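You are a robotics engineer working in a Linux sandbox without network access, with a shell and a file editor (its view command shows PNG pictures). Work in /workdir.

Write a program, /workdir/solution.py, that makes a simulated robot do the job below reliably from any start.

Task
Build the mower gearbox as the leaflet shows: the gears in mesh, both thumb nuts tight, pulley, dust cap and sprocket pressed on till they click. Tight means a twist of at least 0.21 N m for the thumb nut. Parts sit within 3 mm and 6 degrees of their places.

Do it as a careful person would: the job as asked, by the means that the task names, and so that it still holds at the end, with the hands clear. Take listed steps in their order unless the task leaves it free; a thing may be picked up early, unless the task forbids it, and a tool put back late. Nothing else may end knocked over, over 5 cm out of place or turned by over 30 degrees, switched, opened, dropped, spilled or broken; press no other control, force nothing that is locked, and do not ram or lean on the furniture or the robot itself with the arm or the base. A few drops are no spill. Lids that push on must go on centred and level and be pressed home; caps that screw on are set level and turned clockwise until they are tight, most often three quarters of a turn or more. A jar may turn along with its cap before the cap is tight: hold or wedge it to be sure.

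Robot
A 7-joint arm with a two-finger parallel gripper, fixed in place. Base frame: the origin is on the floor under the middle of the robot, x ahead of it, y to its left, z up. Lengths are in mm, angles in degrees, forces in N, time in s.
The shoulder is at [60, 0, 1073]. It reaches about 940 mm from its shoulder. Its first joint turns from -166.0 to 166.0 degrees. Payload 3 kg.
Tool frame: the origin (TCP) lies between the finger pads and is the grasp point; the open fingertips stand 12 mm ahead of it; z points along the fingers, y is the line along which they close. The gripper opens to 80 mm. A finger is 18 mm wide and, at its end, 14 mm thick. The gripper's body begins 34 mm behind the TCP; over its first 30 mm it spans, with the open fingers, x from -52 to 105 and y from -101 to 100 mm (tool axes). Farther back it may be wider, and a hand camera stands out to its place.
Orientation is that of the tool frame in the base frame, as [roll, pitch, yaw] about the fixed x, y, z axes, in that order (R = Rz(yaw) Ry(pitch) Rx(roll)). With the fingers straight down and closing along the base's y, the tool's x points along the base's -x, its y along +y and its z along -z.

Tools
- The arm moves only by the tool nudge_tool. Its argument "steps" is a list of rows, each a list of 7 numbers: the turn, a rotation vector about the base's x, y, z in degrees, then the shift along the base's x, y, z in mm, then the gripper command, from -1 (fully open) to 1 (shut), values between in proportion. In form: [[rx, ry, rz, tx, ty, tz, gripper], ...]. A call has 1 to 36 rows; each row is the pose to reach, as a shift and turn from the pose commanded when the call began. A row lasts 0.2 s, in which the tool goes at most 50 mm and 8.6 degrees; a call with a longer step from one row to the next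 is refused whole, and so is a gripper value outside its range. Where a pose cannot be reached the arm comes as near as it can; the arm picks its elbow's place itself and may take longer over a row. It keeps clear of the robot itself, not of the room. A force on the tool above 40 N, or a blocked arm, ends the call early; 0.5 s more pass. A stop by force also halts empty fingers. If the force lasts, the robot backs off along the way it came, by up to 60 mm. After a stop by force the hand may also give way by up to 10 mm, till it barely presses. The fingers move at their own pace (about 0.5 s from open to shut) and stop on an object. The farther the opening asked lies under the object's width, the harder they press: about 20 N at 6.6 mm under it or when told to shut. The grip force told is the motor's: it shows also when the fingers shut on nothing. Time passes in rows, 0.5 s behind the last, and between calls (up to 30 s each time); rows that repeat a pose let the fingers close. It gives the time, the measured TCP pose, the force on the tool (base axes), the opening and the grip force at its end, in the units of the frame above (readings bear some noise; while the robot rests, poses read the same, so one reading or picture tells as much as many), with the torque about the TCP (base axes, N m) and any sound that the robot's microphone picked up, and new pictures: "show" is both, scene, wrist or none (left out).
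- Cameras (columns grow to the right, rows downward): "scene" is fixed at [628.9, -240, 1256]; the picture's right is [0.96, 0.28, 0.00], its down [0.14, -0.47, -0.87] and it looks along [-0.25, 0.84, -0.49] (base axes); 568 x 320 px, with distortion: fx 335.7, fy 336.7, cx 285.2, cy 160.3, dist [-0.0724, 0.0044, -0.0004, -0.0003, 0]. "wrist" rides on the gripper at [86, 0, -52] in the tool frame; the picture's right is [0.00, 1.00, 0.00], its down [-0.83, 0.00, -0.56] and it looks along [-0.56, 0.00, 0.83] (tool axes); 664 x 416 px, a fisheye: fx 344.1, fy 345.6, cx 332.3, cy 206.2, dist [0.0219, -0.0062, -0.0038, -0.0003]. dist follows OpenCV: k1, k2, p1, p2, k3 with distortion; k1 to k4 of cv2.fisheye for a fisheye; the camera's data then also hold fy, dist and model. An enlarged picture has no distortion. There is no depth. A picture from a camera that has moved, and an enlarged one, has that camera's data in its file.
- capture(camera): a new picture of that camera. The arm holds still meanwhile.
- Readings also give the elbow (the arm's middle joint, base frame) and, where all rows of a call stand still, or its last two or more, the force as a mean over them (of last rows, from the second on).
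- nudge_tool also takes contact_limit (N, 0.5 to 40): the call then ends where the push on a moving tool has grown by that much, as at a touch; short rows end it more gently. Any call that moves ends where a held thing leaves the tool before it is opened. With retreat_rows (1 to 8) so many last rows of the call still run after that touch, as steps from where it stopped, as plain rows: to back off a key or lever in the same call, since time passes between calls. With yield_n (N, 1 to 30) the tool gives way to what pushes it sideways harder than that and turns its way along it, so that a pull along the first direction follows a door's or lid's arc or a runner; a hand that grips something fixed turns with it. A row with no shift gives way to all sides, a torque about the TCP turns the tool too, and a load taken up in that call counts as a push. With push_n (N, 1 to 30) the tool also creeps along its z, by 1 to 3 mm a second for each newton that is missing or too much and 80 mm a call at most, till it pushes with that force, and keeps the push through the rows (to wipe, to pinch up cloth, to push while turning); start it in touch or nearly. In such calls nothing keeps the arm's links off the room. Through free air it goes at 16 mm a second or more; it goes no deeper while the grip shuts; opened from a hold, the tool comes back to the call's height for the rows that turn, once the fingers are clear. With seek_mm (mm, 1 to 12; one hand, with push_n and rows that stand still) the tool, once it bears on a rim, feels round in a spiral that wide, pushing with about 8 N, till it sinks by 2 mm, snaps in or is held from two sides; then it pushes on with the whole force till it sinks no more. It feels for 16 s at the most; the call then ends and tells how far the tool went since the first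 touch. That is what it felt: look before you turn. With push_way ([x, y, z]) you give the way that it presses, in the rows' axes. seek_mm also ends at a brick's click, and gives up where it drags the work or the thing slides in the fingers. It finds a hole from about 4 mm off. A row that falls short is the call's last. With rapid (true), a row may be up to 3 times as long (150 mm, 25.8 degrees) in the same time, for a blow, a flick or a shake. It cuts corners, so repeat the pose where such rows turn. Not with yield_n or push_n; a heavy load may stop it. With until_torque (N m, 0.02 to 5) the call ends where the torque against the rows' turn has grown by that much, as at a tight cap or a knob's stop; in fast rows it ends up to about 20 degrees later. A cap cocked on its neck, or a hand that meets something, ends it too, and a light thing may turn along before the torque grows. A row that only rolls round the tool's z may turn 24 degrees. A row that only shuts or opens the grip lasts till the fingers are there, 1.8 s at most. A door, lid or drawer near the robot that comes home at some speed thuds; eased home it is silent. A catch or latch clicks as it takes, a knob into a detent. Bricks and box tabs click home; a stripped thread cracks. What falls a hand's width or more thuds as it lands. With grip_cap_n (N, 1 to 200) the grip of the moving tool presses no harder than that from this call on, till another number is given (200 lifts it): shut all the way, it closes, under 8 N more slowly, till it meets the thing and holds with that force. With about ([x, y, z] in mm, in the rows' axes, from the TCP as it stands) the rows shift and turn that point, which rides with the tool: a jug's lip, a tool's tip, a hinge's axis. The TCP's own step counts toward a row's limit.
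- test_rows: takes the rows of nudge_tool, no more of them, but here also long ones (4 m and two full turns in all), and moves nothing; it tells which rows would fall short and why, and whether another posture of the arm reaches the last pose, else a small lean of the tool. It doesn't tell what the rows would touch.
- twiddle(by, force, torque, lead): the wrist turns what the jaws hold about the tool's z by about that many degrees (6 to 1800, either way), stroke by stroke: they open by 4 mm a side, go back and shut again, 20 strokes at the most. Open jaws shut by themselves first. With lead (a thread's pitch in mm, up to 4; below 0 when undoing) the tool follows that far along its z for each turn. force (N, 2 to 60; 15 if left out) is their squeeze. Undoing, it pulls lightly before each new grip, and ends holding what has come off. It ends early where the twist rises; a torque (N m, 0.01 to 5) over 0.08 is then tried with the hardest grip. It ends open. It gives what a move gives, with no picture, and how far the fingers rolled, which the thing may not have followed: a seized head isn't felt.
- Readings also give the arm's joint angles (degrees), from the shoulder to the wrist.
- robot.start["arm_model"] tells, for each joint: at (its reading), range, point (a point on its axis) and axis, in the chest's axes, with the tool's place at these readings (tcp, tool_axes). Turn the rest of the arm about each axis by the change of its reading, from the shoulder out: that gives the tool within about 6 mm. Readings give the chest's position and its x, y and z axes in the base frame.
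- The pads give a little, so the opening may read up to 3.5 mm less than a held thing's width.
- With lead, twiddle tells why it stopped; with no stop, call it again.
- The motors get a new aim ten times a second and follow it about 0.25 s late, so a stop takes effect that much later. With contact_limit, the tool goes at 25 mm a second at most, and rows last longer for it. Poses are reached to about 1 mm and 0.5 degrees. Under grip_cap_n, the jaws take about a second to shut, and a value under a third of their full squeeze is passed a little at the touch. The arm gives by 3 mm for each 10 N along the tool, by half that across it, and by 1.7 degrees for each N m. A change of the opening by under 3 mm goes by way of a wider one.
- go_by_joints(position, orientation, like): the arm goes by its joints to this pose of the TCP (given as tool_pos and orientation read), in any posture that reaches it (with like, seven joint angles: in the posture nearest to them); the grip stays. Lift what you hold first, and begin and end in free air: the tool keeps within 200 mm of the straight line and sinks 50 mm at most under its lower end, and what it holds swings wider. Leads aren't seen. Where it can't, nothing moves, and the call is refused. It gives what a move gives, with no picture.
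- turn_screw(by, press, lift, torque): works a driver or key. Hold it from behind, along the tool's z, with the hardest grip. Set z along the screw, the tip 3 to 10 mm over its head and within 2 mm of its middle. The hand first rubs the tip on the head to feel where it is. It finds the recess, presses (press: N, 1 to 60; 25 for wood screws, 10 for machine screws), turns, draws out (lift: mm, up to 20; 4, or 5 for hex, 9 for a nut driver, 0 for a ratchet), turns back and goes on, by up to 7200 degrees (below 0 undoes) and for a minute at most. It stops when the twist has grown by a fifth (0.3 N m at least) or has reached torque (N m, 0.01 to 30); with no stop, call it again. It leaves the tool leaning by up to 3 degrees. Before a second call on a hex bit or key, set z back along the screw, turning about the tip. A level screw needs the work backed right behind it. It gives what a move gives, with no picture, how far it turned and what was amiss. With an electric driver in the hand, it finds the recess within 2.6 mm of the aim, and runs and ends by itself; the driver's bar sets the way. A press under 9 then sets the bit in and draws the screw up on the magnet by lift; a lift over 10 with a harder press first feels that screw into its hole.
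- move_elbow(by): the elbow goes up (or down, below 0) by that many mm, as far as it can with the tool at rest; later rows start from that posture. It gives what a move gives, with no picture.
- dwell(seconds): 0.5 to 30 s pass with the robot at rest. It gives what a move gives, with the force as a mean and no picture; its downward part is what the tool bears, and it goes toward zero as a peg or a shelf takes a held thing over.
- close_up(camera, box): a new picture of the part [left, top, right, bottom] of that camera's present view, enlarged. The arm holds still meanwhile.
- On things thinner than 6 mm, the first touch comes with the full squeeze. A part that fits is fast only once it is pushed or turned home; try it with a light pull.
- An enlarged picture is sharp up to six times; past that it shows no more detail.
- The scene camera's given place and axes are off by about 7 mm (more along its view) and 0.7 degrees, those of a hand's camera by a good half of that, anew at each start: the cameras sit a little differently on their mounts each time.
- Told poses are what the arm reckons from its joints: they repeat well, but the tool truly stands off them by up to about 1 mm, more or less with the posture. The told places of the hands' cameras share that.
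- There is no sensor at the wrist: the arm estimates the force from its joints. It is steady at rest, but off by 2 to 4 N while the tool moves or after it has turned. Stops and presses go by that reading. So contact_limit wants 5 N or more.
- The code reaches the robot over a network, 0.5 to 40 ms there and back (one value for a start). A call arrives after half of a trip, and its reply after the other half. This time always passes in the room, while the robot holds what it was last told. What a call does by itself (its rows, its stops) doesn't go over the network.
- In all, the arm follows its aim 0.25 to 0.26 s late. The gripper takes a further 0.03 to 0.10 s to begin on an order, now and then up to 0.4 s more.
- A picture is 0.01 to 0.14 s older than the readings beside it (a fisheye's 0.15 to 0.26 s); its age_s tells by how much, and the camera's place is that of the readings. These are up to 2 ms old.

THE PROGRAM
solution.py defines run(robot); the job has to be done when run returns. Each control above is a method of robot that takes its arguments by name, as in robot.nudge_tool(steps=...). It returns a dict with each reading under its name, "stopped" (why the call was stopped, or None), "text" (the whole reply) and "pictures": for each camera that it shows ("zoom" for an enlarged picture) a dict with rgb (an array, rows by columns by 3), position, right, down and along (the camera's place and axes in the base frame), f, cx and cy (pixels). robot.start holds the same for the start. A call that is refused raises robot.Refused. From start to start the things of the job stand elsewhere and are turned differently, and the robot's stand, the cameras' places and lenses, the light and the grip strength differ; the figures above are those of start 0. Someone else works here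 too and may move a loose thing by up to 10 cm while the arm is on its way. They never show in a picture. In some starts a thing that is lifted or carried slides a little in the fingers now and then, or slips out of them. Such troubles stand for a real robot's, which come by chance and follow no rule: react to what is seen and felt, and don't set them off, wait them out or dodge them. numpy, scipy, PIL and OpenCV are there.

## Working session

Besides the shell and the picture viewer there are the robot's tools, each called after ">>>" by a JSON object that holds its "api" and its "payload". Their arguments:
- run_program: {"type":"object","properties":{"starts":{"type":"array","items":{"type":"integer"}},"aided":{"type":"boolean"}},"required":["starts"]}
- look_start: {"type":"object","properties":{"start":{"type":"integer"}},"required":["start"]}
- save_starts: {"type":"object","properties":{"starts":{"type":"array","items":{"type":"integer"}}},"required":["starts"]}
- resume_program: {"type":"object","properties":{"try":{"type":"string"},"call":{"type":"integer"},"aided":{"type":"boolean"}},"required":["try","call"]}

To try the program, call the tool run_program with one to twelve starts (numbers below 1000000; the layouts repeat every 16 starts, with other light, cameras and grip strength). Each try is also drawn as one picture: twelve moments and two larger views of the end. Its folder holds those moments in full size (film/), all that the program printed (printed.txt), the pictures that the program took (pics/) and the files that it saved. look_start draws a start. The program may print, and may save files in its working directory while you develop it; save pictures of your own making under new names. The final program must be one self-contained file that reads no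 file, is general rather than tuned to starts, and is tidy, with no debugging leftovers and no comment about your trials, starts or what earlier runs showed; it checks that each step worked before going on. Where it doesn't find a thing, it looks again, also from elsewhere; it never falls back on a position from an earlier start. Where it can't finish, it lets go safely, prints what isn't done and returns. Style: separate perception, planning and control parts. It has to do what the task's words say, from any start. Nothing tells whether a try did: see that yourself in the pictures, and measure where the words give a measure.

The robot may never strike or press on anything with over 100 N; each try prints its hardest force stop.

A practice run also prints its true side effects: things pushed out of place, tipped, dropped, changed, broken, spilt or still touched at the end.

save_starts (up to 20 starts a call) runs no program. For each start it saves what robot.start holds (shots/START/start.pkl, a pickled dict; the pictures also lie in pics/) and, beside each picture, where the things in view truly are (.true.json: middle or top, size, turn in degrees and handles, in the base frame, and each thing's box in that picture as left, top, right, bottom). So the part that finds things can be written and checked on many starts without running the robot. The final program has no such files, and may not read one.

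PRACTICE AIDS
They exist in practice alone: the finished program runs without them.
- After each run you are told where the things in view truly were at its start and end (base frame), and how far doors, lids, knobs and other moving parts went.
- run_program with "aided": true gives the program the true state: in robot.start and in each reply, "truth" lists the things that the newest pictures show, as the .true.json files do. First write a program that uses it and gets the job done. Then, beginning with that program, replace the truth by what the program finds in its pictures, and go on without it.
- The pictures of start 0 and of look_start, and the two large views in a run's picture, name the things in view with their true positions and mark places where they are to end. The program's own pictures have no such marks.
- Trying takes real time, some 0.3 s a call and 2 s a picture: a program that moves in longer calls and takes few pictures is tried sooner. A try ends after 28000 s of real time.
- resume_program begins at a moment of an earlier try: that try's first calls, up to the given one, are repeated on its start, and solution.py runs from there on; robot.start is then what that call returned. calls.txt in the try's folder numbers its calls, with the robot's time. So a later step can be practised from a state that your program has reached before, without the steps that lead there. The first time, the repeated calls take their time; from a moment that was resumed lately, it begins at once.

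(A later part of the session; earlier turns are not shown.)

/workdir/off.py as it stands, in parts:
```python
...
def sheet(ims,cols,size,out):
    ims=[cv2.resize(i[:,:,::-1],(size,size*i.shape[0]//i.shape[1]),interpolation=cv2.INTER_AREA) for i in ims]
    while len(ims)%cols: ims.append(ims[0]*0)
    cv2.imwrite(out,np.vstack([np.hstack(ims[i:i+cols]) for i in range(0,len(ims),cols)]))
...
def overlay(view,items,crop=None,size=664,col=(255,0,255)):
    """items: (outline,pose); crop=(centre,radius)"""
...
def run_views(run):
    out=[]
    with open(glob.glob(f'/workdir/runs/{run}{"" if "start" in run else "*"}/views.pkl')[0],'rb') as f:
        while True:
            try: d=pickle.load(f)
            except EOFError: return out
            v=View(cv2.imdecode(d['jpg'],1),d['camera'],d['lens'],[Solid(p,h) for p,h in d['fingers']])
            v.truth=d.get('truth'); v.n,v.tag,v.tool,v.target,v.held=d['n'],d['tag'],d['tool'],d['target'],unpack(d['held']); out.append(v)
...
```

```bash
cd /workdir; cp snap/solution_026.py solution.py; for d in runs/027_start5*; do echo $d $(date -r $d/state_explored.pkl +%H:%M) $(date -r $d/log.txt +%H:%M) $(tail -1 $d/calls.txt); done; for s in 504 509; do echo == $s; grep -v -E "^#|== state" runs/027_start$s/log.txt | awk '/===== pinion/{f=1} f' | head -32 | cut -c1-130; done; echo == 503; grep -v -E "^#|== state" runs/027_start503/log.txt | awk '/===== pulley/{f=1} f' | head -24| cut -c1-130
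```

```text
runs/027_start500 00:03 01:01 719 1812.0 s nudge_tool
runs/027_start501 00:03 00:45 845 1494.0 s nudge_tool
runs/027_start502 00:01 01:15 1217 2602.1 s nudge_tool
runs/027_start503 00:02 02:49 1568 4123.6 s nudge_tool
runs/027_start504 00:03 00:51 973 1750.8 s nudge_tool
runs/027_start505 00:04 03:15 1815 4722.9 s nudge_tool
runs/027_start506 00:02 00:45 949 1626.5 s nudge_tool
runs/027_start507 00:00 00:51 719 1647.6 s nudge_tool
runs/027_start508 00:01 01:04 1033 2176.4 s nudge_tool
runs/027_start509 00:00 00:44 349 1080.2 s nudge_tool
runs/027_start510 00:03 00:42 693 1364.8 s nudge_tool
runs/027_start511 00:03 02:37 1756 4117.8 s nudge_tool
== 504
===== pinion shaft at -45 mm along the base, 14 mm over the board
locate pinion shaft [-204.  113.   28.] 0.65 0 2
transfer 0 12 [ 0.    0.   60.25] 2.2 0.0 None  None
DROPPED pinion shaft [-117.   51.   90.]
TROUBLE the arm found no way
locate pinion shaft [-193.   88.   13.] 0.57 107 2
transfer -105 12 [ 7.5  0.  59. ] 16.2 2.0 101  [240. -50.  15.]
TROUBLE the arm found no way
locate pinion shaft [-193.   88.   13.] 0.57 107 2
transfer 105 12 [-7.5  0.  59. ] 16.6 2.2 101  [240. -50.  15.]
TROUBLE the arm found no way
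locate pinion shaft [-193.   88.   13.] 0.56 107 2
transfer -105 12 [ 7.5  0.  59. ] 19.3 2.0 101  [240. -50.  15.]
TROUBLE the arm found no way
locate pinion shaft [-193.   88.   13.] 0.56 107 2
transfer 105 12 [-7.5  0.  59. ] 19.5 2.2 101  [240. -50.  15.]
TROUBLE the arm found no way
locate pinion shaft [-193.   88.   13.] 0.56 107 2
transfer -110 12 [10.  0. 59.] 21.8 6.7 101  [210.  10.  15.]
locate pinion shaft [209.  11.  14.] 0.53 102 2
transfer 70 12 [-10.   0.  64.] 25.7 5.1 0  [240.  10.  42.]
locate pinion shaft [234.  12.  42.] 0.74 0 2
transfer 0 12 [ 0.    0.   60.25] 1.2 0.0 None  None
held [ 0.02  0.9  -0.23] [0.01 0.   0.  ] 0.71 306
mate [-0.63 -0.15  0.  ]
gap 0.8 True
seated [-0.39  0.31  1.65] 0.3 0.76 425
===== double gear shaft at -0 mm along the base, 14 mm over the board
locate double gear shaft [-280.   10.   42.] 0.74 0 2
transfer 0 12 [ 0.    0.   60.25] 1.3 0.1 None  None
DROPPED double gear shaft [-70.   3. 180.]
TROUBLE the part slipped out of the fingers
== 509
===== pinion shaft at -45 mm along the base, 14 mm over the board
locate pinion shaft [ 65. 123.  28.] 0.75 0 2
transfer -5 12 [ 0.    0.   60.25] 2.6 0.0 None  None
DROPPED pinion shaft [-27.  21. 113.]
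TROUBLE the part slipped out of the fingers
seated [-0.1   0.32 -1.24] 0.4 0.12 447
locate pinion shaft [-30. 110.  10.] 0.62 117 2
searched pinion shaft missing []
locate pinion shaft [-30. 110.  10.] 0.59 117 2
transfer -125 12 [10.  0. 59.] 16.6 9.2 101  [210. -20.  15.]
TROUBLE the arm found no way
locate pinion shaft [-30. 110.  10.] 0.61 117 2
transfer 125 12 [-10.   0.  59.] 16.9 9.5 101  [210.  40.  15.]
TROUBLE the arm found no way
locate pinion shaft [-30. 110.  10.] 0.63 117 2
transfer -125 12 [10.  0. 59.] 17.1 9.3 101  [210. -20.  15.]
TROUBLE the arm found no way
locate pinion shaft [-30. 110.  10.] 0.6 117 2
transfer 125 12 [-10.   0.  59.] 17.4 9.6 101  [210.  40.  15.]
TROUBLE the arm found no way
locate pinion shaft [-30. 110.  10.] 0.61 117 2
transfer -125 12 [10.  0. 59.] 19.6 9.2 101  [210. -20.  15.]
TROUBLE the arm found no way
locate pinion shaft [-30. 110.  10.] 0.59 117 2
transfer 125 12 [-10.   0.  59.] 19.9 9.5 101  [210.  40.  15.]
TROUBLE the arm found no way
locate pinion shaft [-30. 110.  10.] 0.6 117 2
transfer -125 12 [10.  0. 59.] 20.1 9.3 101  [210. -20.  15.]
TROUBLE the arm found no way
locate pinion shaft [-30. 110.  10.] 0.61 117 2
transfer 125 12 [-10.   0.  59.] 20.4 9.6 101  [210.  40.  15.]
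TROUBLE the arm found no way
== 503
===== pulley at -45 mm along the base, 82 mm over the board
locate pulley [331.  73.  10.] 0.74 1 2
transfer 0 50 [ 0.    0.   15.25] 0.8 0.1 None  None
DROPPED pulley [  3.   9. 135.]
TROUBLE the part slipped out of the fingers
seated [ 0.04  0.2  -0.66] 1.8 0.21 681
searched pulley missing []
locate pulley [12. 66. 25.] 0.71 90 2
transfer 110 50 [-2.5  0.   9. ] 13.7 1.2 90  [240. -80.  25.]
locate pulley [242. -80.  25.] 0.68 90 2
transfer 65 50 [-5.   0.  16.5] 5.0 1.2 0  [240. -80.  10.]
locate pulley [238. -80.  10.] 0.74 0 2
transfer 0 50 [ 0.    0.   15.25] 0.8 0.1 None  None
held [-0.05  0.49 -0.58] [-0.01 -0.01  0.  ] 0.67 578
mate [-0.76 -0.39  0.  ]
gap 16.8 False
held [-0.07  0.33 -0.42] [-0.03 -0.    0.  ] 0.67 561
mate [-1.06 -0.21  0.  ]
gap 16.9 False
held [-0.04  0.15  0.52] [-0.02 -0.    0.  ] 0.73 563
mate [-0.78 -0.42  0.  ]
gap 16.3 False
TROUBLE the part does not go on
locate pulley [235. -86.  10.] 0.79 0 2
```

```bash
cd /workdir; export OMP_NUM_THREADS=1 OPENBLAS_NUM_THREADS=1; cat > t57.py <<'E'
from off import *
out=[]
for s in (503,505,511,502):
    V=run_views(f'027_start{s}'); keep={}
    for name in ('belt pulley','drive sprocket'):
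        got=[]
        for v in V:
            t=[t for t in (v.truth or []) if t['name']==name]
            if t and 'locate' in v.tag and np.linalg.norm(v.target-t[0]['centre'])<10: got.append((v,t[0]))
        for v,t in got[:2]+got[-2:]: out.append((s,name,v,t)); print(s,name,v.n,t['centre'],t['tilt'])
pickle.dump(out,open('v/pul.pkl','wb'))
sheet([overlay(v,[],(np.array(t['centre']),36),300) for s,n,v,t in out if s in (503,505)],4,300,'v/m.png')
E
timeout 120 python3 t57.py
```

```text
503 belt pulley 727 [660.0, 390.0, 764.0] 0
503 belt pulley 730 [660.0, 390.0, 764.0] 0
503 belt pulley 1477 [466.0, 294.0, 764.0] 180
503 belt pulley 1480 [466.0, 294.0, 764.0] 180
505 belt pulley 899 [645.0, 376.0, 764.0] 0
505 belt pulley 902 [645.0, 376.0, 764.0] 0
505 belt pulley 1680 [467.0, 287.0, 764.0] 180
505 belt pulley 1683 [467.0, 287.0, 764.0] 180
511 belt pulley 852 [259.0, 460.0, 765.0] 172
511 belt pulley 855 [259.0, 460.0, 765.0] 172
511 belt pulley 1523 [218.0, 476.0, 764.0] 180
511 belt pulley 1526 [218.0, 476.0, 764.0] 180
502 belt pulley 1062 [651.0, 129.0, 764.0] 0
502 belt pulley 1065 [651.0, 129.0, 764.0] 0
502 belt pulley 1062 [651.0, 129.0, 764.0] 0
502 belt pulley 1065 [651.0, 129.0, 764.0] 0
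502 drive sprocket 1148 [556.0, 143.0, 764.0] 0
502 drive sprocket 1151 [556.0, 143.0, 764.0] 0
502 drive sprocket 1186 [534.0, 338.0, 764.0] 0
502 drive sprocket 1189 [534.0, 338.0, 764.0] 0
```

View /workdir/v/m.png

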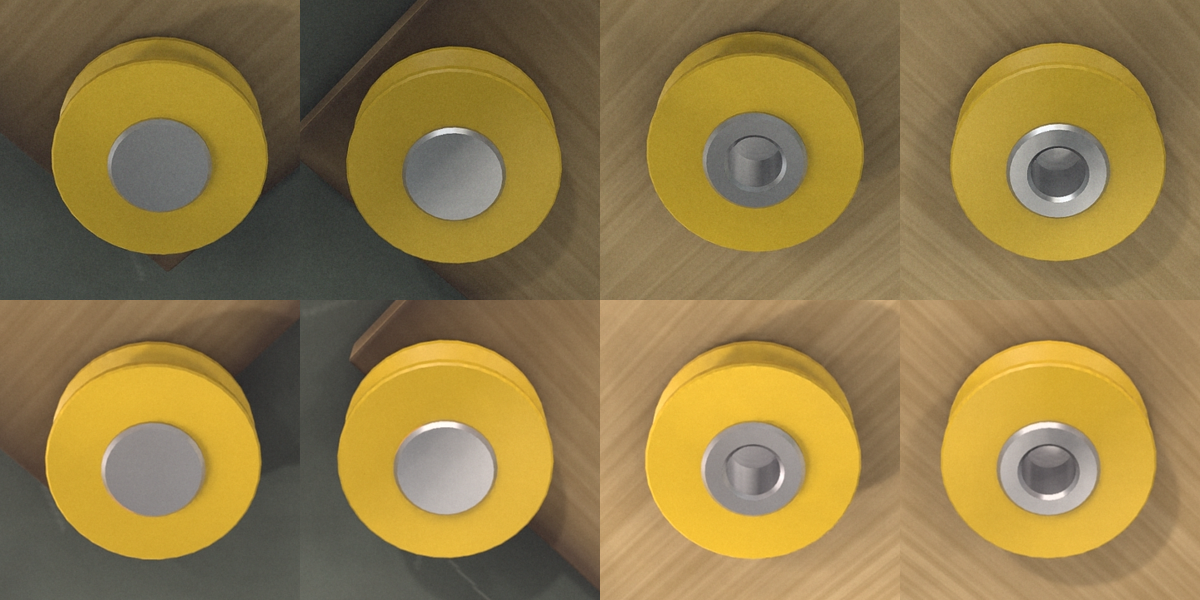

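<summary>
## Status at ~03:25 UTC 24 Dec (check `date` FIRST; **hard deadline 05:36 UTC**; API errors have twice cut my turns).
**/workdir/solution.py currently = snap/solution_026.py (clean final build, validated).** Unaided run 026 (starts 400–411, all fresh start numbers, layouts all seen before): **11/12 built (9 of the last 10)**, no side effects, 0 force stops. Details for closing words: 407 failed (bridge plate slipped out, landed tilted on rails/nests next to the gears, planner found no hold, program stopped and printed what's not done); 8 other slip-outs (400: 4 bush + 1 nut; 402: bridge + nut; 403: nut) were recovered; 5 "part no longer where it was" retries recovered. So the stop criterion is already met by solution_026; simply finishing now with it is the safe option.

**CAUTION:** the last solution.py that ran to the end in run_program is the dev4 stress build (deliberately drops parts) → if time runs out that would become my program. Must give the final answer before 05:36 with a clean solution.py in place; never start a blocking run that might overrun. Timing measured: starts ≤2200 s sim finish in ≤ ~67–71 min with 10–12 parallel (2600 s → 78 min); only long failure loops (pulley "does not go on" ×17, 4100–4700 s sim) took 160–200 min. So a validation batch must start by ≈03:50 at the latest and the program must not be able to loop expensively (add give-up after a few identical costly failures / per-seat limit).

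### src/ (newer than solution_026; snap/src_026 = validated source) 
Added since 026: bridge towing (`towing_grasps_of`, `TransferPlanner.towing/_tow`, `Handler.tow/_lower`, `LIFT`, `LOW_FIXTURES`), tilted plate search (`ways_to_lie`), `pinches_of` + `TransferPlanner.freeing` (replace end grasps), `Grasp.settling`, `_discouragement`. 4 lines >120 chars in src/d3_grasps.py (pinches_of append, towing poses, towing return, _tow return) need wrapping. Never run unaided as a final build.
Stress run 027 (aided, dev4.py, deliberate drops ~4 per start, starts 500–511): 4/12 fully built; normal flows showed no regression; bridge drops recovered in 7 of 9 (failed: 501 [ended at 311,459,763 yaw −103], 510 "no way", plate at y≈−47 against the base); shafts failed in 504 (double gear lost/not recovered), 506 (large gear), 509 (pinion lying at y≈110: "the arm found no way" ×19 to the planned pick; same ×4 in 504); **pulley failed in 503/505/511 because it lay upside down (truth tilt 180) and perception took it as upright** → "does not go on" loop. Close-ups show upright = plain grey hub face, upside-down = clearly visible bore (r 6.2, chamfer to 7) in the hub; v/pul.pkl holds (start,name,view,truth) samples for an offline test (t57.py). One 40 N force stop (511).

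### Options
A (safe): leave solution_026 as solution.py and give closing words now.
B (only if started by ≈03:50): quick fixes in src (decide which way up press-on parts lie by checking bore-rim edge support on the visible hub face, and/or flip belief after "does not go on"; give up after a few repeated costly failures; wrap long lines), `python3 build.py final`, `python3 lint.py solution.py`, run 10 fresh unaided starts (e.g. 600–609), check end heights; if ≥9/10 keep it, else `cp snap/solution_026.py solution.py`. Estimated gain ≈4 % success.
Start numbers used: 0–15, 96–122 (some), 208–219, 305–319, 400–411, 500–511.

```bash
cd /workdir; ls; cmp solution.py snap/solution_026.py && echo same; wc -l solution.py src/*
```

```text
ba.py
base0.py
build.py
core.py
core0.py
dev1.py
dev2.py
dev3.py
dev4.py
dev_collect.py
devlib.py
ed.py
lint.py
mk.sh
mont.py
off.py
ortho.py
p1.py
p2.py
p3.py
pics
prof.py
runs
shots
snap
solution.py
src
start0
stats.py
t1.py
t10.py
t11.py
t12.py
t13.py
t14.py
t15.py
t16.py
t17.py
t18.py
t19.py
t2.py
t20.py
t21.py
t22.py
t23.py
t24.py
t25.py
t26.py
t27.py
t28.py
t29.py
t3.py
t31.py
t33.py
t34.py
t35.py
t36.py
t37.py
t38.py
t39.py
t4.py
t40.py
t41.py
t42.py
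t43.py
t44.py
t45.py
t46.py
t47.py
t48.py
t49.py
t5.py
t50.py
t51.py
t52.py
t53.py
t54.py
t55.py
t56.py
t57.py
t6.py
t7.py
t8.py
t9.py
v
same
  2381 solution.py
    98 src/a_math.py
   376 src/b_models.py
   123 src/c1_views.py
   201 src/c2_edges.py
   134 src/c3_parts.py
   154 src/c4_survey.py
    65 src/c5_scene.py
    87 src/d0_order.py
    56 src/d1_kin.py
   117 src/d2_paths.py
   386 src/d3_grasps.py
    88 src/e1_arm.py
    79 src/e2_mover.py
   135 src/e3_scout.py
   103 src/e4_handler.py
   173 src/e5_fitter.py
   131 src/f_builder.py
  4887 total
```

```bash
cd /workdir; cat src/f_builder.py src/c3_parts.py; cat t57.py
```

```text
class Builder:
    """Works through the leaflet, and tries each step again till it has worked."""

    TRIES = 20

    def __init__(self, robot):
        self.mover = Mover(robot)
        self.scout = Scout(self.mover)
        self.scene = self.handler = self.fitter = None
        self.to_do = leaflet_order(-1)

    def prepare(self):
        """Surveys the work place, and lists the seats for the way round that the base stands."""
        self.scout.explore()
        self.scene, self.to_do = self.scout.scene, leaflet_order(self.scout.belt_side)
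        self.handler = Handler(self.mover, self.scene)
        self.fitter = Fitter(self.handler, self.scout)

    def fill_next_seat(self):
        """Fits a part on the first seat of the list; raises Trouble where that cannot be done."""
        seat, reason = self.to_do[0], "it kept needing another hold"
        for _ in range(self.TRIES):
            try:
                if self.mover.held:
                    self.handler.put_back()
                if self._advance(seat):
                    self.to_do.pop(0)
                    return
            except Deadlock as trouble:
                reason = trouble
                break
            except (Trouble, self.mover.arm.robot.Refused) as trouble:
                reason = trouble
                print(f"The {seat.kind.name} needs another go: {trouble}.")
        raise Trouble(f"the {seat} could not be fitted: {reason}")

    def _advance(self, seat):
        """Brings a part one transfer nearer to the seat; True once it is fitted."""
        self._account_for(seat)
        part, aside = self._choose(seat)
        place, kind = part.middle, part.kind
        views = self.scout.locate(part)
        if not views:
            self.scout.search(kind, place)
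            return False
        if not aside and seat.gap_of(self.scene, part) < (np.inf if kind in (NUT, *PRESS_ONS) else SEATED):
            self.scene.loose.remove(part)
            self.mover.arm.clicked = False
            self.fitter.secure(seat, part)
            return True
        planner = self._planner(part, seat)
        transfer = planner.clearing() if aside else planner.plan()
        if transfer is None:
            raise Trouble("there is no way to take the part")
        self.scene.failed_picks.append(transfer.pick.pose)
        self.handler.take(part, transfer, views)
        if transfer.way:
            self.handler.tow(transfer)
        elif transfer.resting:
            self.handler.set_down(transfer.place, transfer.resting)
        else:
            self.fitter.secure(seat, self.fitter.place(seat, transfer.place))
        self.scene.failed_picks.pop()
        return not transfer.resting

    def _account_for(self, seat):
        """Looks for a missing part on the seat's mate, where one got away, and all over if none is at hand."""
        if seat.kind in self.scene.missing():
            self.fitter.look_on_mate(seat)
        if self.handler.lost:
            lost, self.handler.lost = self.handler.lost, None
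            self.scout.search(*lost)
        if all(part.kind is not seat.kind for part in self.scene.loose):
            self.scout.search(seat.kind)

    def _planner(self, part, seat, scene=None):
        return TransferPlanner(self.mover.kinematics, scene or self.scene, part, seat.pose(self.scene))

    def _choose(self, seat):
        """The part to take next, and whether it is only in the way of the one that is wanted."""
        parts = [part for part in self.scene.loose if part.kind is seat.kind]
        if not parts:
            raise Deadlock("no such part was found")
        for part in parts:
            if part.distance(seat.pose(self.scene)[:3, 3]) < 40:
                return part, False
        planners = {part: self._planner(part, seat) for part in parts}
        direct = {part: planners[part].direct(part) for part in parts}
        for part in sorted(parts, key=lambda part: direct[part].cost if direct[part] else 50 + part.tilt):
            if direct[part] or planners[part].plan():
                return part, False
        hindrance = self._hindrance(parts, seat)
        return (hindrance, True) if hindrance else (parts[0], False)

    def _hindrance(self, parts, seat):
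        """A loose part that keeps the hand from one of these parts or from the seat, and can be moved; or None."""
        foot = seat.pose(self.scene)[:3, 3]
        for part in parts:
            nearness = {other: min(other.distance(foot), other.distance(part.middle))
                        for other in self.scene.loose if other is not part}
            near = [other for other in sorted(nearness, key=nearness.get) if nearness[other] < 130]
            cleared = replace(self.scene, loose=[other for other in self.scene.loose if other not in near])
            if near and self._planner(part, seat, cleared).plan():
                return next((other for other in near if self._planner(other, seat).clearing()), None)
        return None

    def withdraw(self):
        """Lets go of anything still held, and takes the hand clear."""
        arm = self.mover.arm
        if self.mover.held:
            try:
                self.handler.put_back()
            except Trouble:
                arm.move(shifted(arm.aim, -300 * UP), stride=5, contact_limit=8)
                self.handler.let_go(arm.width + 10, 40)
        arm.move(shifted(arm.aim, 100 * UP))


def run(robot):
    builder = Builder(robot)
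    try:
        builder.prepare()
        while builder.to_do:
            builder.fill_next_seat()
        print("The gearbox is built.")
    except (Trouble, robot.Refused) as trouble:
        print(f"Stopped: {trouble}. Not done: {'; '.join(map(str, builder.to_do))}.")
    finally:
        builder.withdraw()


@dataclass(eq=False)
class Part:
    """A part as last seen: its pose, the share of its outline that lay on edges, and that outline's length."""

    kind: Kind
    pose: np.ndarray
    support: float = 1.0
    length: float = 0.0

    @property
    def axis(self):
        return self.pose[:3, 2]

    @property
    def middle(self):
        return carry(self.pose, self.kind.middle)

    @property
    def tilt(self):
        return angle_between(self.axis, UP)

    @property
    def solids(self):
        return [solid.moved(self.pose) for solid in self.kind.solids]

    @property
    def evidence(self):
        return (self.support - 0.3) * np.sqrt(self.length)

    @property
    def plausible(self):
        """Whether enough of its outline lay on edges to rule out chance."""
        long_enough = self.support * self.length > min(2.5 * self.kind.size, 85)
        return long_enough and self.support > 0.2 + 2.8 / np.sqrt(self.length)

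    def distance(self, points):
        return self.kind.distance(carry(inverse(self.pose), points))

    def overlaps(self, solids):
        """Whether it reaches into one of these solids, or stands in the same place."""
        skin = carry(self.pose, self.kind.skin)
        return any(solid.distance(self.middle) < 2 or solid.distance(skin).min() < -4 for solid in solids)


def axes_round(step, most=np.pi):
    """Directions about `step` apart, up to the angle `most` from the vertical."""
    rings = [(tilt, max(1, round(2 * np.pi * np.sin(tilt) / step)))
             for tilt in np.linspace(0, most, round(most / step) + 1)]
    return np.vstack([level(np.arange(n) * 2 * np.pi / n) * np.sin(tilt) + UP * np.cos(tilt) for tilt, n in rings])


def fit_part(views, kind, pose, reach=2.0, slack=(20, 20, 20, 0.5, 0.5, 0.5), blockers=()):
    """The part whose outline lies best on the edges, from a pose that is off by about `reach`."""
    unrolled = slack if kind.round else (*slack[:3], 1e-3, *slack[4:])
    pose = fit_outline(views, kind.rough, pose, (reach * 1.5, reach, reach), kind.middle, unrolled, blockers)
    if kind.gears:
        phases = pose @ pose_of(turn(np.outer(np.arange(10) * kind.period / 10, UP)))
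        shifts = shift_grid(min(2.5, slack[0]), 0.8, (-1.5, 0, 1.5))
        phases, merit = search_outline(views, kind.fine, phases, shifts, carry(pose, kind.middle), kind.size, 0.9)
        pose = phases[merit.argmax()]
    pose = fit_outline(views, kind.fine, pose, (1.5, 1.2, 0.9, 0.7), kind.middle, slack, blockers)
    return Part(kind, pose, *edge_support(views, kind.fine, pose, blockers))


def ways_to_lie(kind, step, axes):
    """Poses of a part with its middle over the origin and its lowest point level with it; with `axes`, only those."""
    if kind.round:
        axes = axes_round(step, np.pi / 2 if kind.ends_alike else np.pi) if axes is None else axes
        return kind.posed(np.outer(kind.depth(axes), UP), axes)
    rolls, pitches = (range(-75, 91, 15), (-9, 0, 9)) if axes is None else ([0], [0])
    angles = list(itertools.product(rolls, pitches, range(0, 180, 3)))
    rotations = Rotation.from_euler("xyz", angles, degrees=True).as_matrix()
    return pose_of(rotations, np.outer(abs(rotations[:, 2]) @ kind.solids[0].half, UP) - rotations @ kind.middle)


def find_part(views, kind, near, spread, floors, blockers=(), axes=None):
    """The likeliest part of this kind within `spread` of a place, with its lowest point at one of the `floors`."""
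    grain, floor = min(0.5 + kind.size / 36, 2.5), np.mean(floors)
    poses = shifted(ways_to_lie(kind, min(4 * grain / kind.size, 15 * DEG), axes), (*near[:2], floor))
    axes, centre = poses[:, :3, 2], carry(poses, kind.middle).mean(0)
    poses, merit = search_outline(views, kind.rough, poses, shift_grid(spread, grain, floors - floor), centre,
                                  kind.size, grain)
    found, least = [], max(0.85 * merit.max(), 0.13)
    while len(found) < 3 and merit.max() > least:
        best = merit.argmax()
        found.append(fit_part(views, kind, poses[best], 1.6 * grain, blockers=blockers))
        merit[angle_between(axes, axes[best]) < 20 * DEG] = -1
    return max(found, key=lambda part: part.evidence, default=None)


def find_held(view, held, tool):
    """The part in the fingers, with its pose in the tool frame: it may have slid and turned between the pads."""
    kind, pose = held.kind, tool @ held.pose
    turns = np.array([turned(pose, angle * DEG * tool[:3, 1], tool[:3, 3]) for angle in range(-36, 37, 4)])
    starts = [pose, *shifted(pose, np.outer((-9, -6, -3, 3, 6), UP))]
    farthest = carry(pose, kind.skin)[:, 2].max() - tool[2, 3] + FINGER_REACH
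    for slide in np.arange(12, -farthest - 6, -12)[:, None] * UP:
        poses, merit = search_outline([view], kind.rough, shifted(turns, slide), np.outer(np.arange(-7, 7, 0.7), UP),
                                      carry(pose, kind.middle) + slide, kind.size + 12, 0.4 + kind.size / 50)
        starts.append(poses[merit.argmax()])
    kept, *others = (fit_part([view], kind, start, 1.6, (0.15, 0.5, 2, 0.03, 0.05, 0.5)) for start in starts)
    slid = max(others, key=lambda part: part.evidence)
    seen = slid if slid.evidence > 1.1 * kept.evidence and slid.support > kept.support + 0.04 else kept
    return replace(seen, pose=inverse(tool) @ seen.pose)


def find_on_mate(views, part, seat, travel, blockers):
    """The part as it stands over a seat: upright and up to `travel` above it, or cocked where it meets its mate."""
    kind = part.kind
    upright = pose_of(turn(swing(part.axis, UP)) @ part.pose[:3, :3], seat[:3, 3])
    poses = shifted(upright, np.arange(0, travel + 1, 1.5)[:, None] * UP)
    halfway = carry(poses[len(poses) // 2], kind.middle)
    poses, merit = search_outline(views, kind.rough, poses, shift_grid(0.8, 0.8), halfway,
                                  kind.size + travel / 2, 0.5 + kind.size / 50)
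    home, higher = (fit_part(views, kind, pose, 1.5, (0.5, 0.5, 1.5, 0.03, 0.03, 0.5), blockers)
                    for pose in (upright, poses[merit.argmax()]))
    seen = higher if higher.support > home.support + 0.04 else home
    if kind.round and seen.support < 0.62:
        floors, axes = seat[2, 3] + travel + np.arange(-10.0, 1, 2), axes_round(8 * DEG, 40 * DEG)
        cocked = find_part(views, kind, seat[:3, 3], 4 + kind.height / 4, floors, blockers, axes)
        if cocked and cocked.support > seen.support + 0.12:
            return cocked
    return seen


def find_mate(view, outline, pose, blockers):
    """How far sideways the thing that a part goes on stands from its expected place; zero where it is not clear."""
    sideways = (3, 3, 0.4, 1e-4, 1e-4, 1e-4)
    seen = fit_outline([view], outline, pose, (4, 3, 2, 1.2, 0.8), np.zeros(3), sideways, blockers)
    support, length = edge_support([view], outline, seen, blockers)
    offset = (seen - pose)[:3, 3] * (1, 1, 0)
    return offset if support > 0.5 and length > 25 and np.linalg.norm(offset) < 5 else np.zeros(3)
from off import *
out=[]
for s in (503,505,511,502):
    V=run_views(f'027_start{s}'); keep={}
    for name in ('belt pulley','drive sprocket'):
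        got=[]
        for v in V:
            t=[t for t in (v.truth or []) if t['name']==name]
            if t and 'locate' in v.tag and np.linalg.norm(v.target-t[0]['centre'])<10: got.append((v,t[0]))
        for v,t in got[:2]+got[-2:]: out.append((s,name,v,t)); print(s,name,v.n,t['centre'],t['tilt'])
pickle.dump(out,open('v/pul.pkl','wb'))
sheet([overlay(v,[],(np.array(t['centre']),36),300) for s,n,v,t in out if s in (503,505)],4,300,'v/m.png')
```

```bash
cd /workdir; cat src/e5_fitter.py src/e3_scout.py; grep -n -i -B2 -A28 "pulley" src/b_models.py | head -150
```

```text
class Fitter:
    """Puts the part in the hand on its seat, and makes it fast there."""

    HOME = 4.0          # a part that is this near its seat drops the rest of the way
    TIGHT = 0.36        # N m
    NUT_HOME = 1.2      # a nut that is seen this near its seat bears on the bridge
    NUT_GRIP = 18.0     # the height over a nut's foot at which it is turned

    def __init__(self, handler, scout):
        self.handler, self.scout = handler, scout
        self.mover, self.arm, self.scene = handler.mover, handler.arm, handler.scene

    def place(self, seat, stand):
        """Puts the held part on its mate and lets it go; gives the part as it should stand then."""
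        for spiral in (3, 4, 6):
            goal = self._line_up(seat, stand)
            self.arm.clicked = False
            if self._insert(seat, goal, spiral):
                break
            self.handler.rise(max(seat.travel + 12 - self._gap(goal), 4))
            self.handler.check_hold()
        else:
            raise Trouble("the part does not go on")
        part = replace(self.mover.held, pose=self.arm.pose @ self.mover.held.pose)
        if seat.kind is NUT:
            self.arm.twiddle(360, 15, self.TIGHT)
        self.handler.let_go(max(stand.opening, self.arm.opening), 45)
        return part

    def _line_up(self, seat, stand):
        """Holds the part over its mate and looks at both; gives the tool's pose with the part on its seat."""
        arm, scene, kind = self.arm, self.scene, seat.kind
        self.handler.go(shifted(stand.pose, UP * (seat.travel + 12 + 0.8 * min(kind.radius, 25))), stand.angles)
        foot = carry(arm.pose, self.mover.held.pose[:3, 3])
        view = self.mover.snap(foot, min(kind.height + 35, 80) if kind.round else 200)
        self.handler.check_hold()
        held = find_held(view, self.mover.held, arm.pose)
        if held.support < 0.28:
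            raise Trouble("the part's place in the fingers is not clear")
        self.mover.held = held
        if angle_between(arm.pose[:3, :3] @ held.axis, UP) > (4 if kind is NUT else 25) * DEG:
            raise Trouble("the part has turned in the fingers")
        blockers = [*replace(held, pose=arm.pose @ held.pose).solids, *scene.blockers()]
        offset = find_mate(view, *seat.mate(scene), blockers) if kind.round else np.zeros(3)
        goal = seating_pose(scene, seat, arm.pose, held)
        if not Terrain(scene).room(shifted(goal, self.HOME * UP)[None], hand_points(round(arm.width) + 6), 1)[0]:
            raise Trouble("the hand has no room at the seat with this hold")
        return shifted(goal, offset)

    def _gap(self, goal):
        """How far the tool stands over a goal."""
        return (self.arm.pose - goal)[2, 3]

    def _insert(self, seat, goal, spiral):
        """Pushes the part onto its mate, feeling for the way where it bears on a rim; True where it went on."""
        arm, travel = self.arm, seat.travel
        arm.move(shifted(goal, UP * (travel + 12)), shifted(goal, UP * (travel + 3)), stride=5, rest=1,
                 contact_limit=self.handler.TOUCH)
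        if self._gap(goal) > travel + 8:
            return False
        arm.press(8, rest=int(travel / 1.5) + 6)
        if seat.kind is NUT:
            return not arm.press(8, rest=10, seek_mm=spiral) and self._gap(goal) < travel + 1.5
        enough = travel - 3 if seat.kind in PRESS_ONS else self.HOME
        for _ in range(3):
            self.handler.check_hold()
            gap = self._gap(goal)
            if gap < enough:
                break
            if seat.kind in SHAFTS and gap < travel - 1.5:
                self._wiggle(carry(arm.pose, self.mover.held.pose[:3, 3]))
            elif gap < travel - 3:
                arm.press(10, rest=int(gap / 1.5) + 6)
            if self._gap(goal) > enough:
                arm.press(10, rest=15, seek_mm=spiral)
            if self._gap(goal) > gap - 1.5:
                break
        if self._gap(goal) >= enough:
            return False
        for force in (14, 20) if seat.kind in PRESS_ONS else ():
            if not arm.clicked:
                arm.press(force, rest=12)
        return True

    def _wiggle(self, foot):
        """Turns a shaft to and fro under a light push, so that its teeth find the gaps of the next gear."""
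        angles = np.r_[np.arange(1, 9), np.arange(7, -9, -1), np.arange(-7, 1)] * 1.2 * DEG
        self.arm.press(6, *(turned(self.arm.aim, angle * UP, foot) for angle in angles))

    def secure(self, seat, part):
        """Sees that a part that was let go on its mate is home and fast, and notes it as fitted."""
        part = self._inspect(seat, part)
        if seat.kind is NUT:
            part = self._tighten(seat, part)
        elif seat.kind in PRESS_ONS and not self.arm.clicked:
            part = self._press_home(seat, part)
        if seat.gap_of(self.scene, part) > SEATED:
            self.scene.loose.append(part)
            raise Trouble("the part is not home")
        pose = seat.pose(self.scene)
        spin = heading_of(part.pose[:3, 0]) - heading_of(pose[:3, 0]) if part.kind.gears else 0
        self.scene.fitted.append(replace(part, pose=pose @ pose_of(turn(spin * UP))))

    def look_on_mate(self, seat):
        """Notes a missing part that stands on the seat's mate as a loose one."""
        part = Part(seat.kind, seat.pose(self.scene))
        views = self.scout.near_views(part.middle, seat.kind.size + 25)
        seen = self._seen_on_mate(seat, part, views) if views else None
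        if seen:
            self.scene.loose += best_of([seen], self.scene.missing(), self.scene.loose)

    def _seen_on_mate(self, seat, part, views):
        """The part as the views show it on its mate; or None."""
        seen = find_on_mate(views, part, seat.pose(self.scene), seat.travel, self.scene.blockers())
        return seen if seen.plausible else None

    def _inspect(self, seat, part):
        """The part as it stands square on its mate, from where the hand is and, in doubt, from two more sides."""
        radius, usual = seat.kind.size + 25, seat.travel + 2 if seat.kind is NUT else SEATED
        views = [self.mover.snap(part.middle, radius)]
        seen = self._seen_on_mate(seat, part, views)
        if not seen or seat.gap_of(self.scene, seen) > usual:
            seen = self._seen_on_mate(seat, part, views + self.scout.near_views(part.middle, radius))
        if not seen:
            self.handler.lost = seat.kind, part.middle
            raise Trouble("the part did not stay on its seat")
        if np.isinf(seat.gap_of(self.scene, seen)):
            self.scene.loose.append(seen)
            raise Trouble("the part stands askew")
        return seen

    def _stand_over(self, seat, part, height, width):
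        """Takes the hand over a seat with the fingers down and this far apart; gives its pose at a height there."""
        planner = TransferPlanner(self.mover.kinematics, self.scene, part, seat.pose(self.scene))
        stand = planner.reach_down(height, width)
        if stand is None:
            raise Trouble("the hand has no room at the seat")
        self.handler.go(shifted(stand.pose, 55 * UP), stand.angles)
        self.arm.move(opening=width, rest=2)
        return stand.pose

    def _tighten(self, seat, nut):
        """Screws a nut down till it is seen home, and once more from there with the hardest grip.

        The last round ends at a twist well over the one required: that asked for, or that at which the pads slip.
        """
        for _ in range(7):
            gap = max(seat.gap_of(self.scene, nut), 0)
            pose = self._stand_over(seat, nut, self.NUT_GRIP, 2 * NUT.radius + 12)
            self.arm.move(shifted(pose, UP * gap), stride=10, contact_limit=self.handler.TOUCH)
            for _ in range(1 + int(gap / 2.5)):
                if self.arm.twiddle(720 if gap < self.NUT_HOME else 1080, 60, self.TIGHT):
                    break
            self.handler.rise(45)
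            nut = self._inspect(seat, nut)
            if max(gap, seat.gap_of(self.scene, nut)) < self.NUT_HOME:
                return nut
        self.scene.loose.append(nut)
        raise Trouble("the nut does not come tight")

    def _press_home(self, seat, part):
        """Presses a part down its shaft with the shut fingertips till it clicks."""
        arm, gap = self.arm, max(seat.gap_of(self.scene, part), 0)
        pose = self._stand_over(seat, part, part.kind.height + FINGER_REACH + 2, 0)
        arm.move(shifted(pose, UP * (gap + 4)), stride=10, contact_limit=self.handler.TOUCH)
        for force in (12, 22, 30):
            if not arm.clicked:
                arm.press(force, rest=15)
        self.handler.rise(55)
        arm.move(opening=FULL_OPENING, rest=2)
        return self._inspect(seat, part)


class Scout:
    """Looks round and keeps the scene up to date."""

    def __init__(self, mover):
        self.mover = mover
        self.scene, self.palette, self.belt_side = None, None, -1.0

    def look(self, terrain, place, heading, slant, distance, radius, unlike=None):
        """As `Mover.look`, with the heading in the bench frame and the angles in degrees; a list of up to one view."""
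        heading = heading * DEG + heading_of(self.scene.bench[:3, 0])
        view = self.mover.look(terrain, place, heading, slant * DEG, distance, radius, unlike)
        return [] if view is None else [view]

    def explore(self):
        """Finds the bench, calibrates the hand camera on the gearbox's base and finds the parts."""
        views = self._find_base()
        views += self._sweep()
        bores = carry(self.scene.bench, [(x, 0, BASE_TOP) for x in BORE_XS])
        self._calibrate([view for view in views if view.shows(bores).all()], views, 5)
        scene = self.scene
        scene.bench = shifted(scene.bench, CHAMFER * UP)
        self.palette = Palette(views, scene.bench)
        self.belt_side = belt_end(views, scene.bench, self.palette)
        scene.leaflet = find_leaflet(views, scene.bench, self.palette)
        self._take_stock(views, 8)

    def _find_base(self):
        """Finds the gearbox's base from afar, then from nearer by; gives the views of it."""
        arm = self.mover.arm
        wide = [View.of(arm.picture(camera, [0, 0, *picture["rgb"].shape[1::-1]]))
                for camera, picture in arm.robot.start["pictures"].items()]
        for _ in range(3):
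            self.scene = Scene(find_bench(wide, (700, 760, 820)))
            self.scene.leaflet = self.scene.place(0, 150, TABLE_Z)
            views = []
            for sides, spread in (([(-90, 12, 340), (-50, 35, 330), (-130, 35, 330)], 60),
                                  ([(-170, 26, 205), (-90, 26, 205), (-10, 26, 205)], 8)):
                terrain, middle = Terrain(self.scene), carry(self.scene.bench, BASE_TOP * UP)
                views += [view for side in sides for view in self.look(terrain, middle, *side, 150)]
                if len(views) < 2 or self._calibrate(views, views, spread) < 0.45:
                    break
            else:
                return views
            wide += views
        raise Trouble("the gearbox's base was not found")

    def _calibrate(self, base_views, views, spread):
        """Corrects the camera's mount and the bench frame where the base is clearly seen; tells how clearly."""
        change, bench, support = calibrate(base_views, self.scene.bench, spread)
        if support >= 0.45:
            self.mover.mount, self.scene.bench = self.mover.mount @ change, bench
            for view in views:
                view.camera = view.camera @ change
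        return support

    def _sweep(self, heading=-90, slant=12):
        """Overlapping views of the whole work area."""
        terrain, xs = Terrain(self.scene), (-360, -180, 0, 180, 360)
        places = [(x, y, 0) for y, way in ((-190, 1), (-40, -1), (110, 1)) for x in xs[::way]]
        return [view for place in carry(self.scene.bench, places)
                for view in self.look(terrain, place, heading, slant, 340, 175)]

    def search(self, kind, near=None):
        """Looks for what is missing, round a place and then all over, till no part of this kind is missing."""
        if near is not None and kind in self.scene.missing():
            terrain = Terrain(self.scene)
            self._take_stock([view for side in (-160, -90, -20)
                              for view in self.look(terrain, near, side, 18, 320, 170)], 3, near)
        for heading, slant in ((-140, 20), (-40, 20), (-90, 5)):
            if kind in self.scene.missing():
                self._take_stock(self._sweep(heading, slant), 10)

    def _take_stock(self, views, close_looks, near=None):
        """Adds the missing parts that the views show, with a close look at doubtful ones and at unexplained colours."""
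        scene, looked = self.scene, []
        for _ in range(3):
            spots = [(colour, place) for colour, place in colour_spots(views, scene, self.palette)
                     if near is None or np.linalg.norm((place - near)[:2]) < 170]
            found = find_loose_parts(views, scene, self.palette, spots)
            scene.loose += found
            looked += [part.middle for part in found]
            for part in found:
                if part.support < 0.66:
                    self.locate(part)
            if not found:
                break
        for colour, place in spots:
            kinds = [kind for kind in STOCK if kind.colour == colour and kind in scene.missing()]
            fresh = all(np.linalg.norm((place - other)[:2]) > 18 for other in looked)
            if kinds and close_looks and fresh and all(part.distance(place) > 8 for part in scene.loose):
                close_looks -= 1
                looked.append(place)
                near_views = self.near_views(place, max(kind.size for kind in kinds) + 35)
                scene.loose += filter(None, [near_views and recognise(near_views, scene, self.palette, kinds, place)])

    def near_views(self, place, radius, sides=(-135, -45), slant=26):
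        """Views of a place from up to two sides, from near by where the arm gets there."""
        terrain, views = Terrain(self.scene), []
        for side in sides:
            unlike = views[0].eye if views else None
            views += (self.look(terrain, place, side, slant, 130 + radius, radius, unlike)
                      or self.look(terrain, place, side, slant + 15, 280 + radius, radius, unlike))
        return views

    def _identify(self, part, views):
        """The missing part that the views show where this one was thought to lie; or None."""
        scene, kind = self.scene, part.kind
        seen = fit_part(views, kind, part.pose, 2.5, blockers=scene.screens(part.middle))
        rivals = [seen] if seen.plausible and self.palette.likeness(views, seen) > 0.2 else []
        if not rivals or seen.support < 0.72:
            kinds = [other for other in STOCK if other.colour == kind.colour and other in scene.missing()]
            rivals += filter(None, [recognise(views, scene, self.palette, kinds, part.middle)])
        return max(rivals, key=lambda rival: rival.evidence, default=None)

    def locate(self, part):
        """Looks closely at a loose part, in doubt from more sides, and notes what lies there.

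        Gives the views if it is such a part.
        """
        scene, kind, views = self.scene, part.kind, []
        for sides, slant in (((-135, -45), 26), ((-90, -180), 38)):
            views += self.near_views(part.middle, kind.size + 35, sides, slant)
            scene.loose.remove(part)
            seen = self._identify(part, views) if views else None
            scene.loose.append(part)
            if seen and seen.support > 0.47:
                break
        if not seen:
            scene.loose.remove(part)
            return []
        part.kind, part.pose, part.support, part.length = seen.kind, seen.pose, seen.support, seen.length
        part.pose = scene.grounded(part)
        return views if part.kind is kind else []
338-     (0, 20, 0)],
339-    grips=[(20, 0, 20)])
340:PULLEY = turned_kind(
341:    "pulley", "yellow",
342-    [(0, 16, 0), (6.2, 16, 0), (6.2, 0, 0.8), (12, 0, 0), (12, 2, 0), (25, 2, 0.5), (25, 4.5, 0), (17, 9, 0),
343-     (17, 11, 0), (25, 15.5, 0), (25, 18, 0.3), (12, 18, 0), (12, 20, 0.8), (0, 20, 0)],
344-    grips=[(50, 2, 18)])
345-SPROCKET = turned_kind(
346-    "sprocket", "grey",
347-    [(0, 16, 0), (6.2, 16, 0), (6.2, 0, 0.8), (12, 0, 0.6), (12, 8, 0), (19.6, 8, 0), (19.6, 15.8, 0),
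348-     (12, 15.8, 0), (12, 20, 0.8), (0, 20, 0)],
349-    grips=[(50, 8, 16)], gears=[Gear(12, SPROCKET_FLANK, (8, 15.8))])
350-PINION = turned_kind(
351-    "pinion shaft", "grey",
352-    shaft_profile((9, 17, 0), (11.9, 17, 0), (11.9, 29, 0), (9, 29, 0)),
353-    grips=[(12, 47, 84)], gears=[Gear(12, SMALL_FLANK, (17, 29))])
354-DOUBLE = turned_kind(
355-    "double gear shaft", "grey",
356-    shaft_profile((9, 17, 0), (26.9, 17, 0), (26.9, 29.6, 0), (11.9, 29.6, 0), (11.9, 43.2, 0), (9, 43.2, 0)),
357-    grips=[(12, 47, 84)], gears=[Gear(24, LARGE_FLANK, (17, 29.6), 7.5 * DEG), Gear(12, SMALL_FLANK, (29.6, 43.2))])
358-LARGE = turned_kind(
359-    "large gear shaft", "grey",
360-    shaft_profile((9, 31, 0), (26.9, 31, 0), (26.9, 43.8, 0), (9, 43.8, 0)),
361-    grips=[(12, 47, 84)], gears=[Gear(24, LARGE_FLANK, (31, 43.8))])
362-BRIDGE = bridge_kind()
363-
364:STOCK = {BRIDGE: 1, BUSH: 6, PINION: 1, DOUBLE: 1, LARGE: 1, PILLAR: 2, NUT: 2, PULLEY: 1, CAP: 1, SPROCKET: 1}
365-SHAFTS = (PINION, DOUBLE, LARGE)
366:PRESS_ONS = (PULLEY, CAP, SPROCKET)
367-
368-# The leaflet, from the middle of its foot; it is taken a little steeper than it stands.
369-LEAFLET_WIDTH = 420.0
370-LEAFLET = Solid.box((-LEAFLET_WIDTH / 2 - 4, LEAFLET_WIDTH / 2 + 4), (-3, 130), (0, 305)).moved(
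371-    pose_of(turn(-22 * DEG * EX)))
372-
373-# Where parts are looked for, and walls that keep the hand from the rest of the room.
374-WORK_AREA = ((-520, 520), (TABLE_EDGE_Y - 10, 260))
375-FENCES = [Solid.box((-900, 900), (340, 900), (TABLE_Z, 300))] + [
376-    Solid.box(sorted((side * 640, side * 1200)), (TABLE_EDGE_Y, 900), (TABLE_Z, 300)) for side in (-1, 1)]
```

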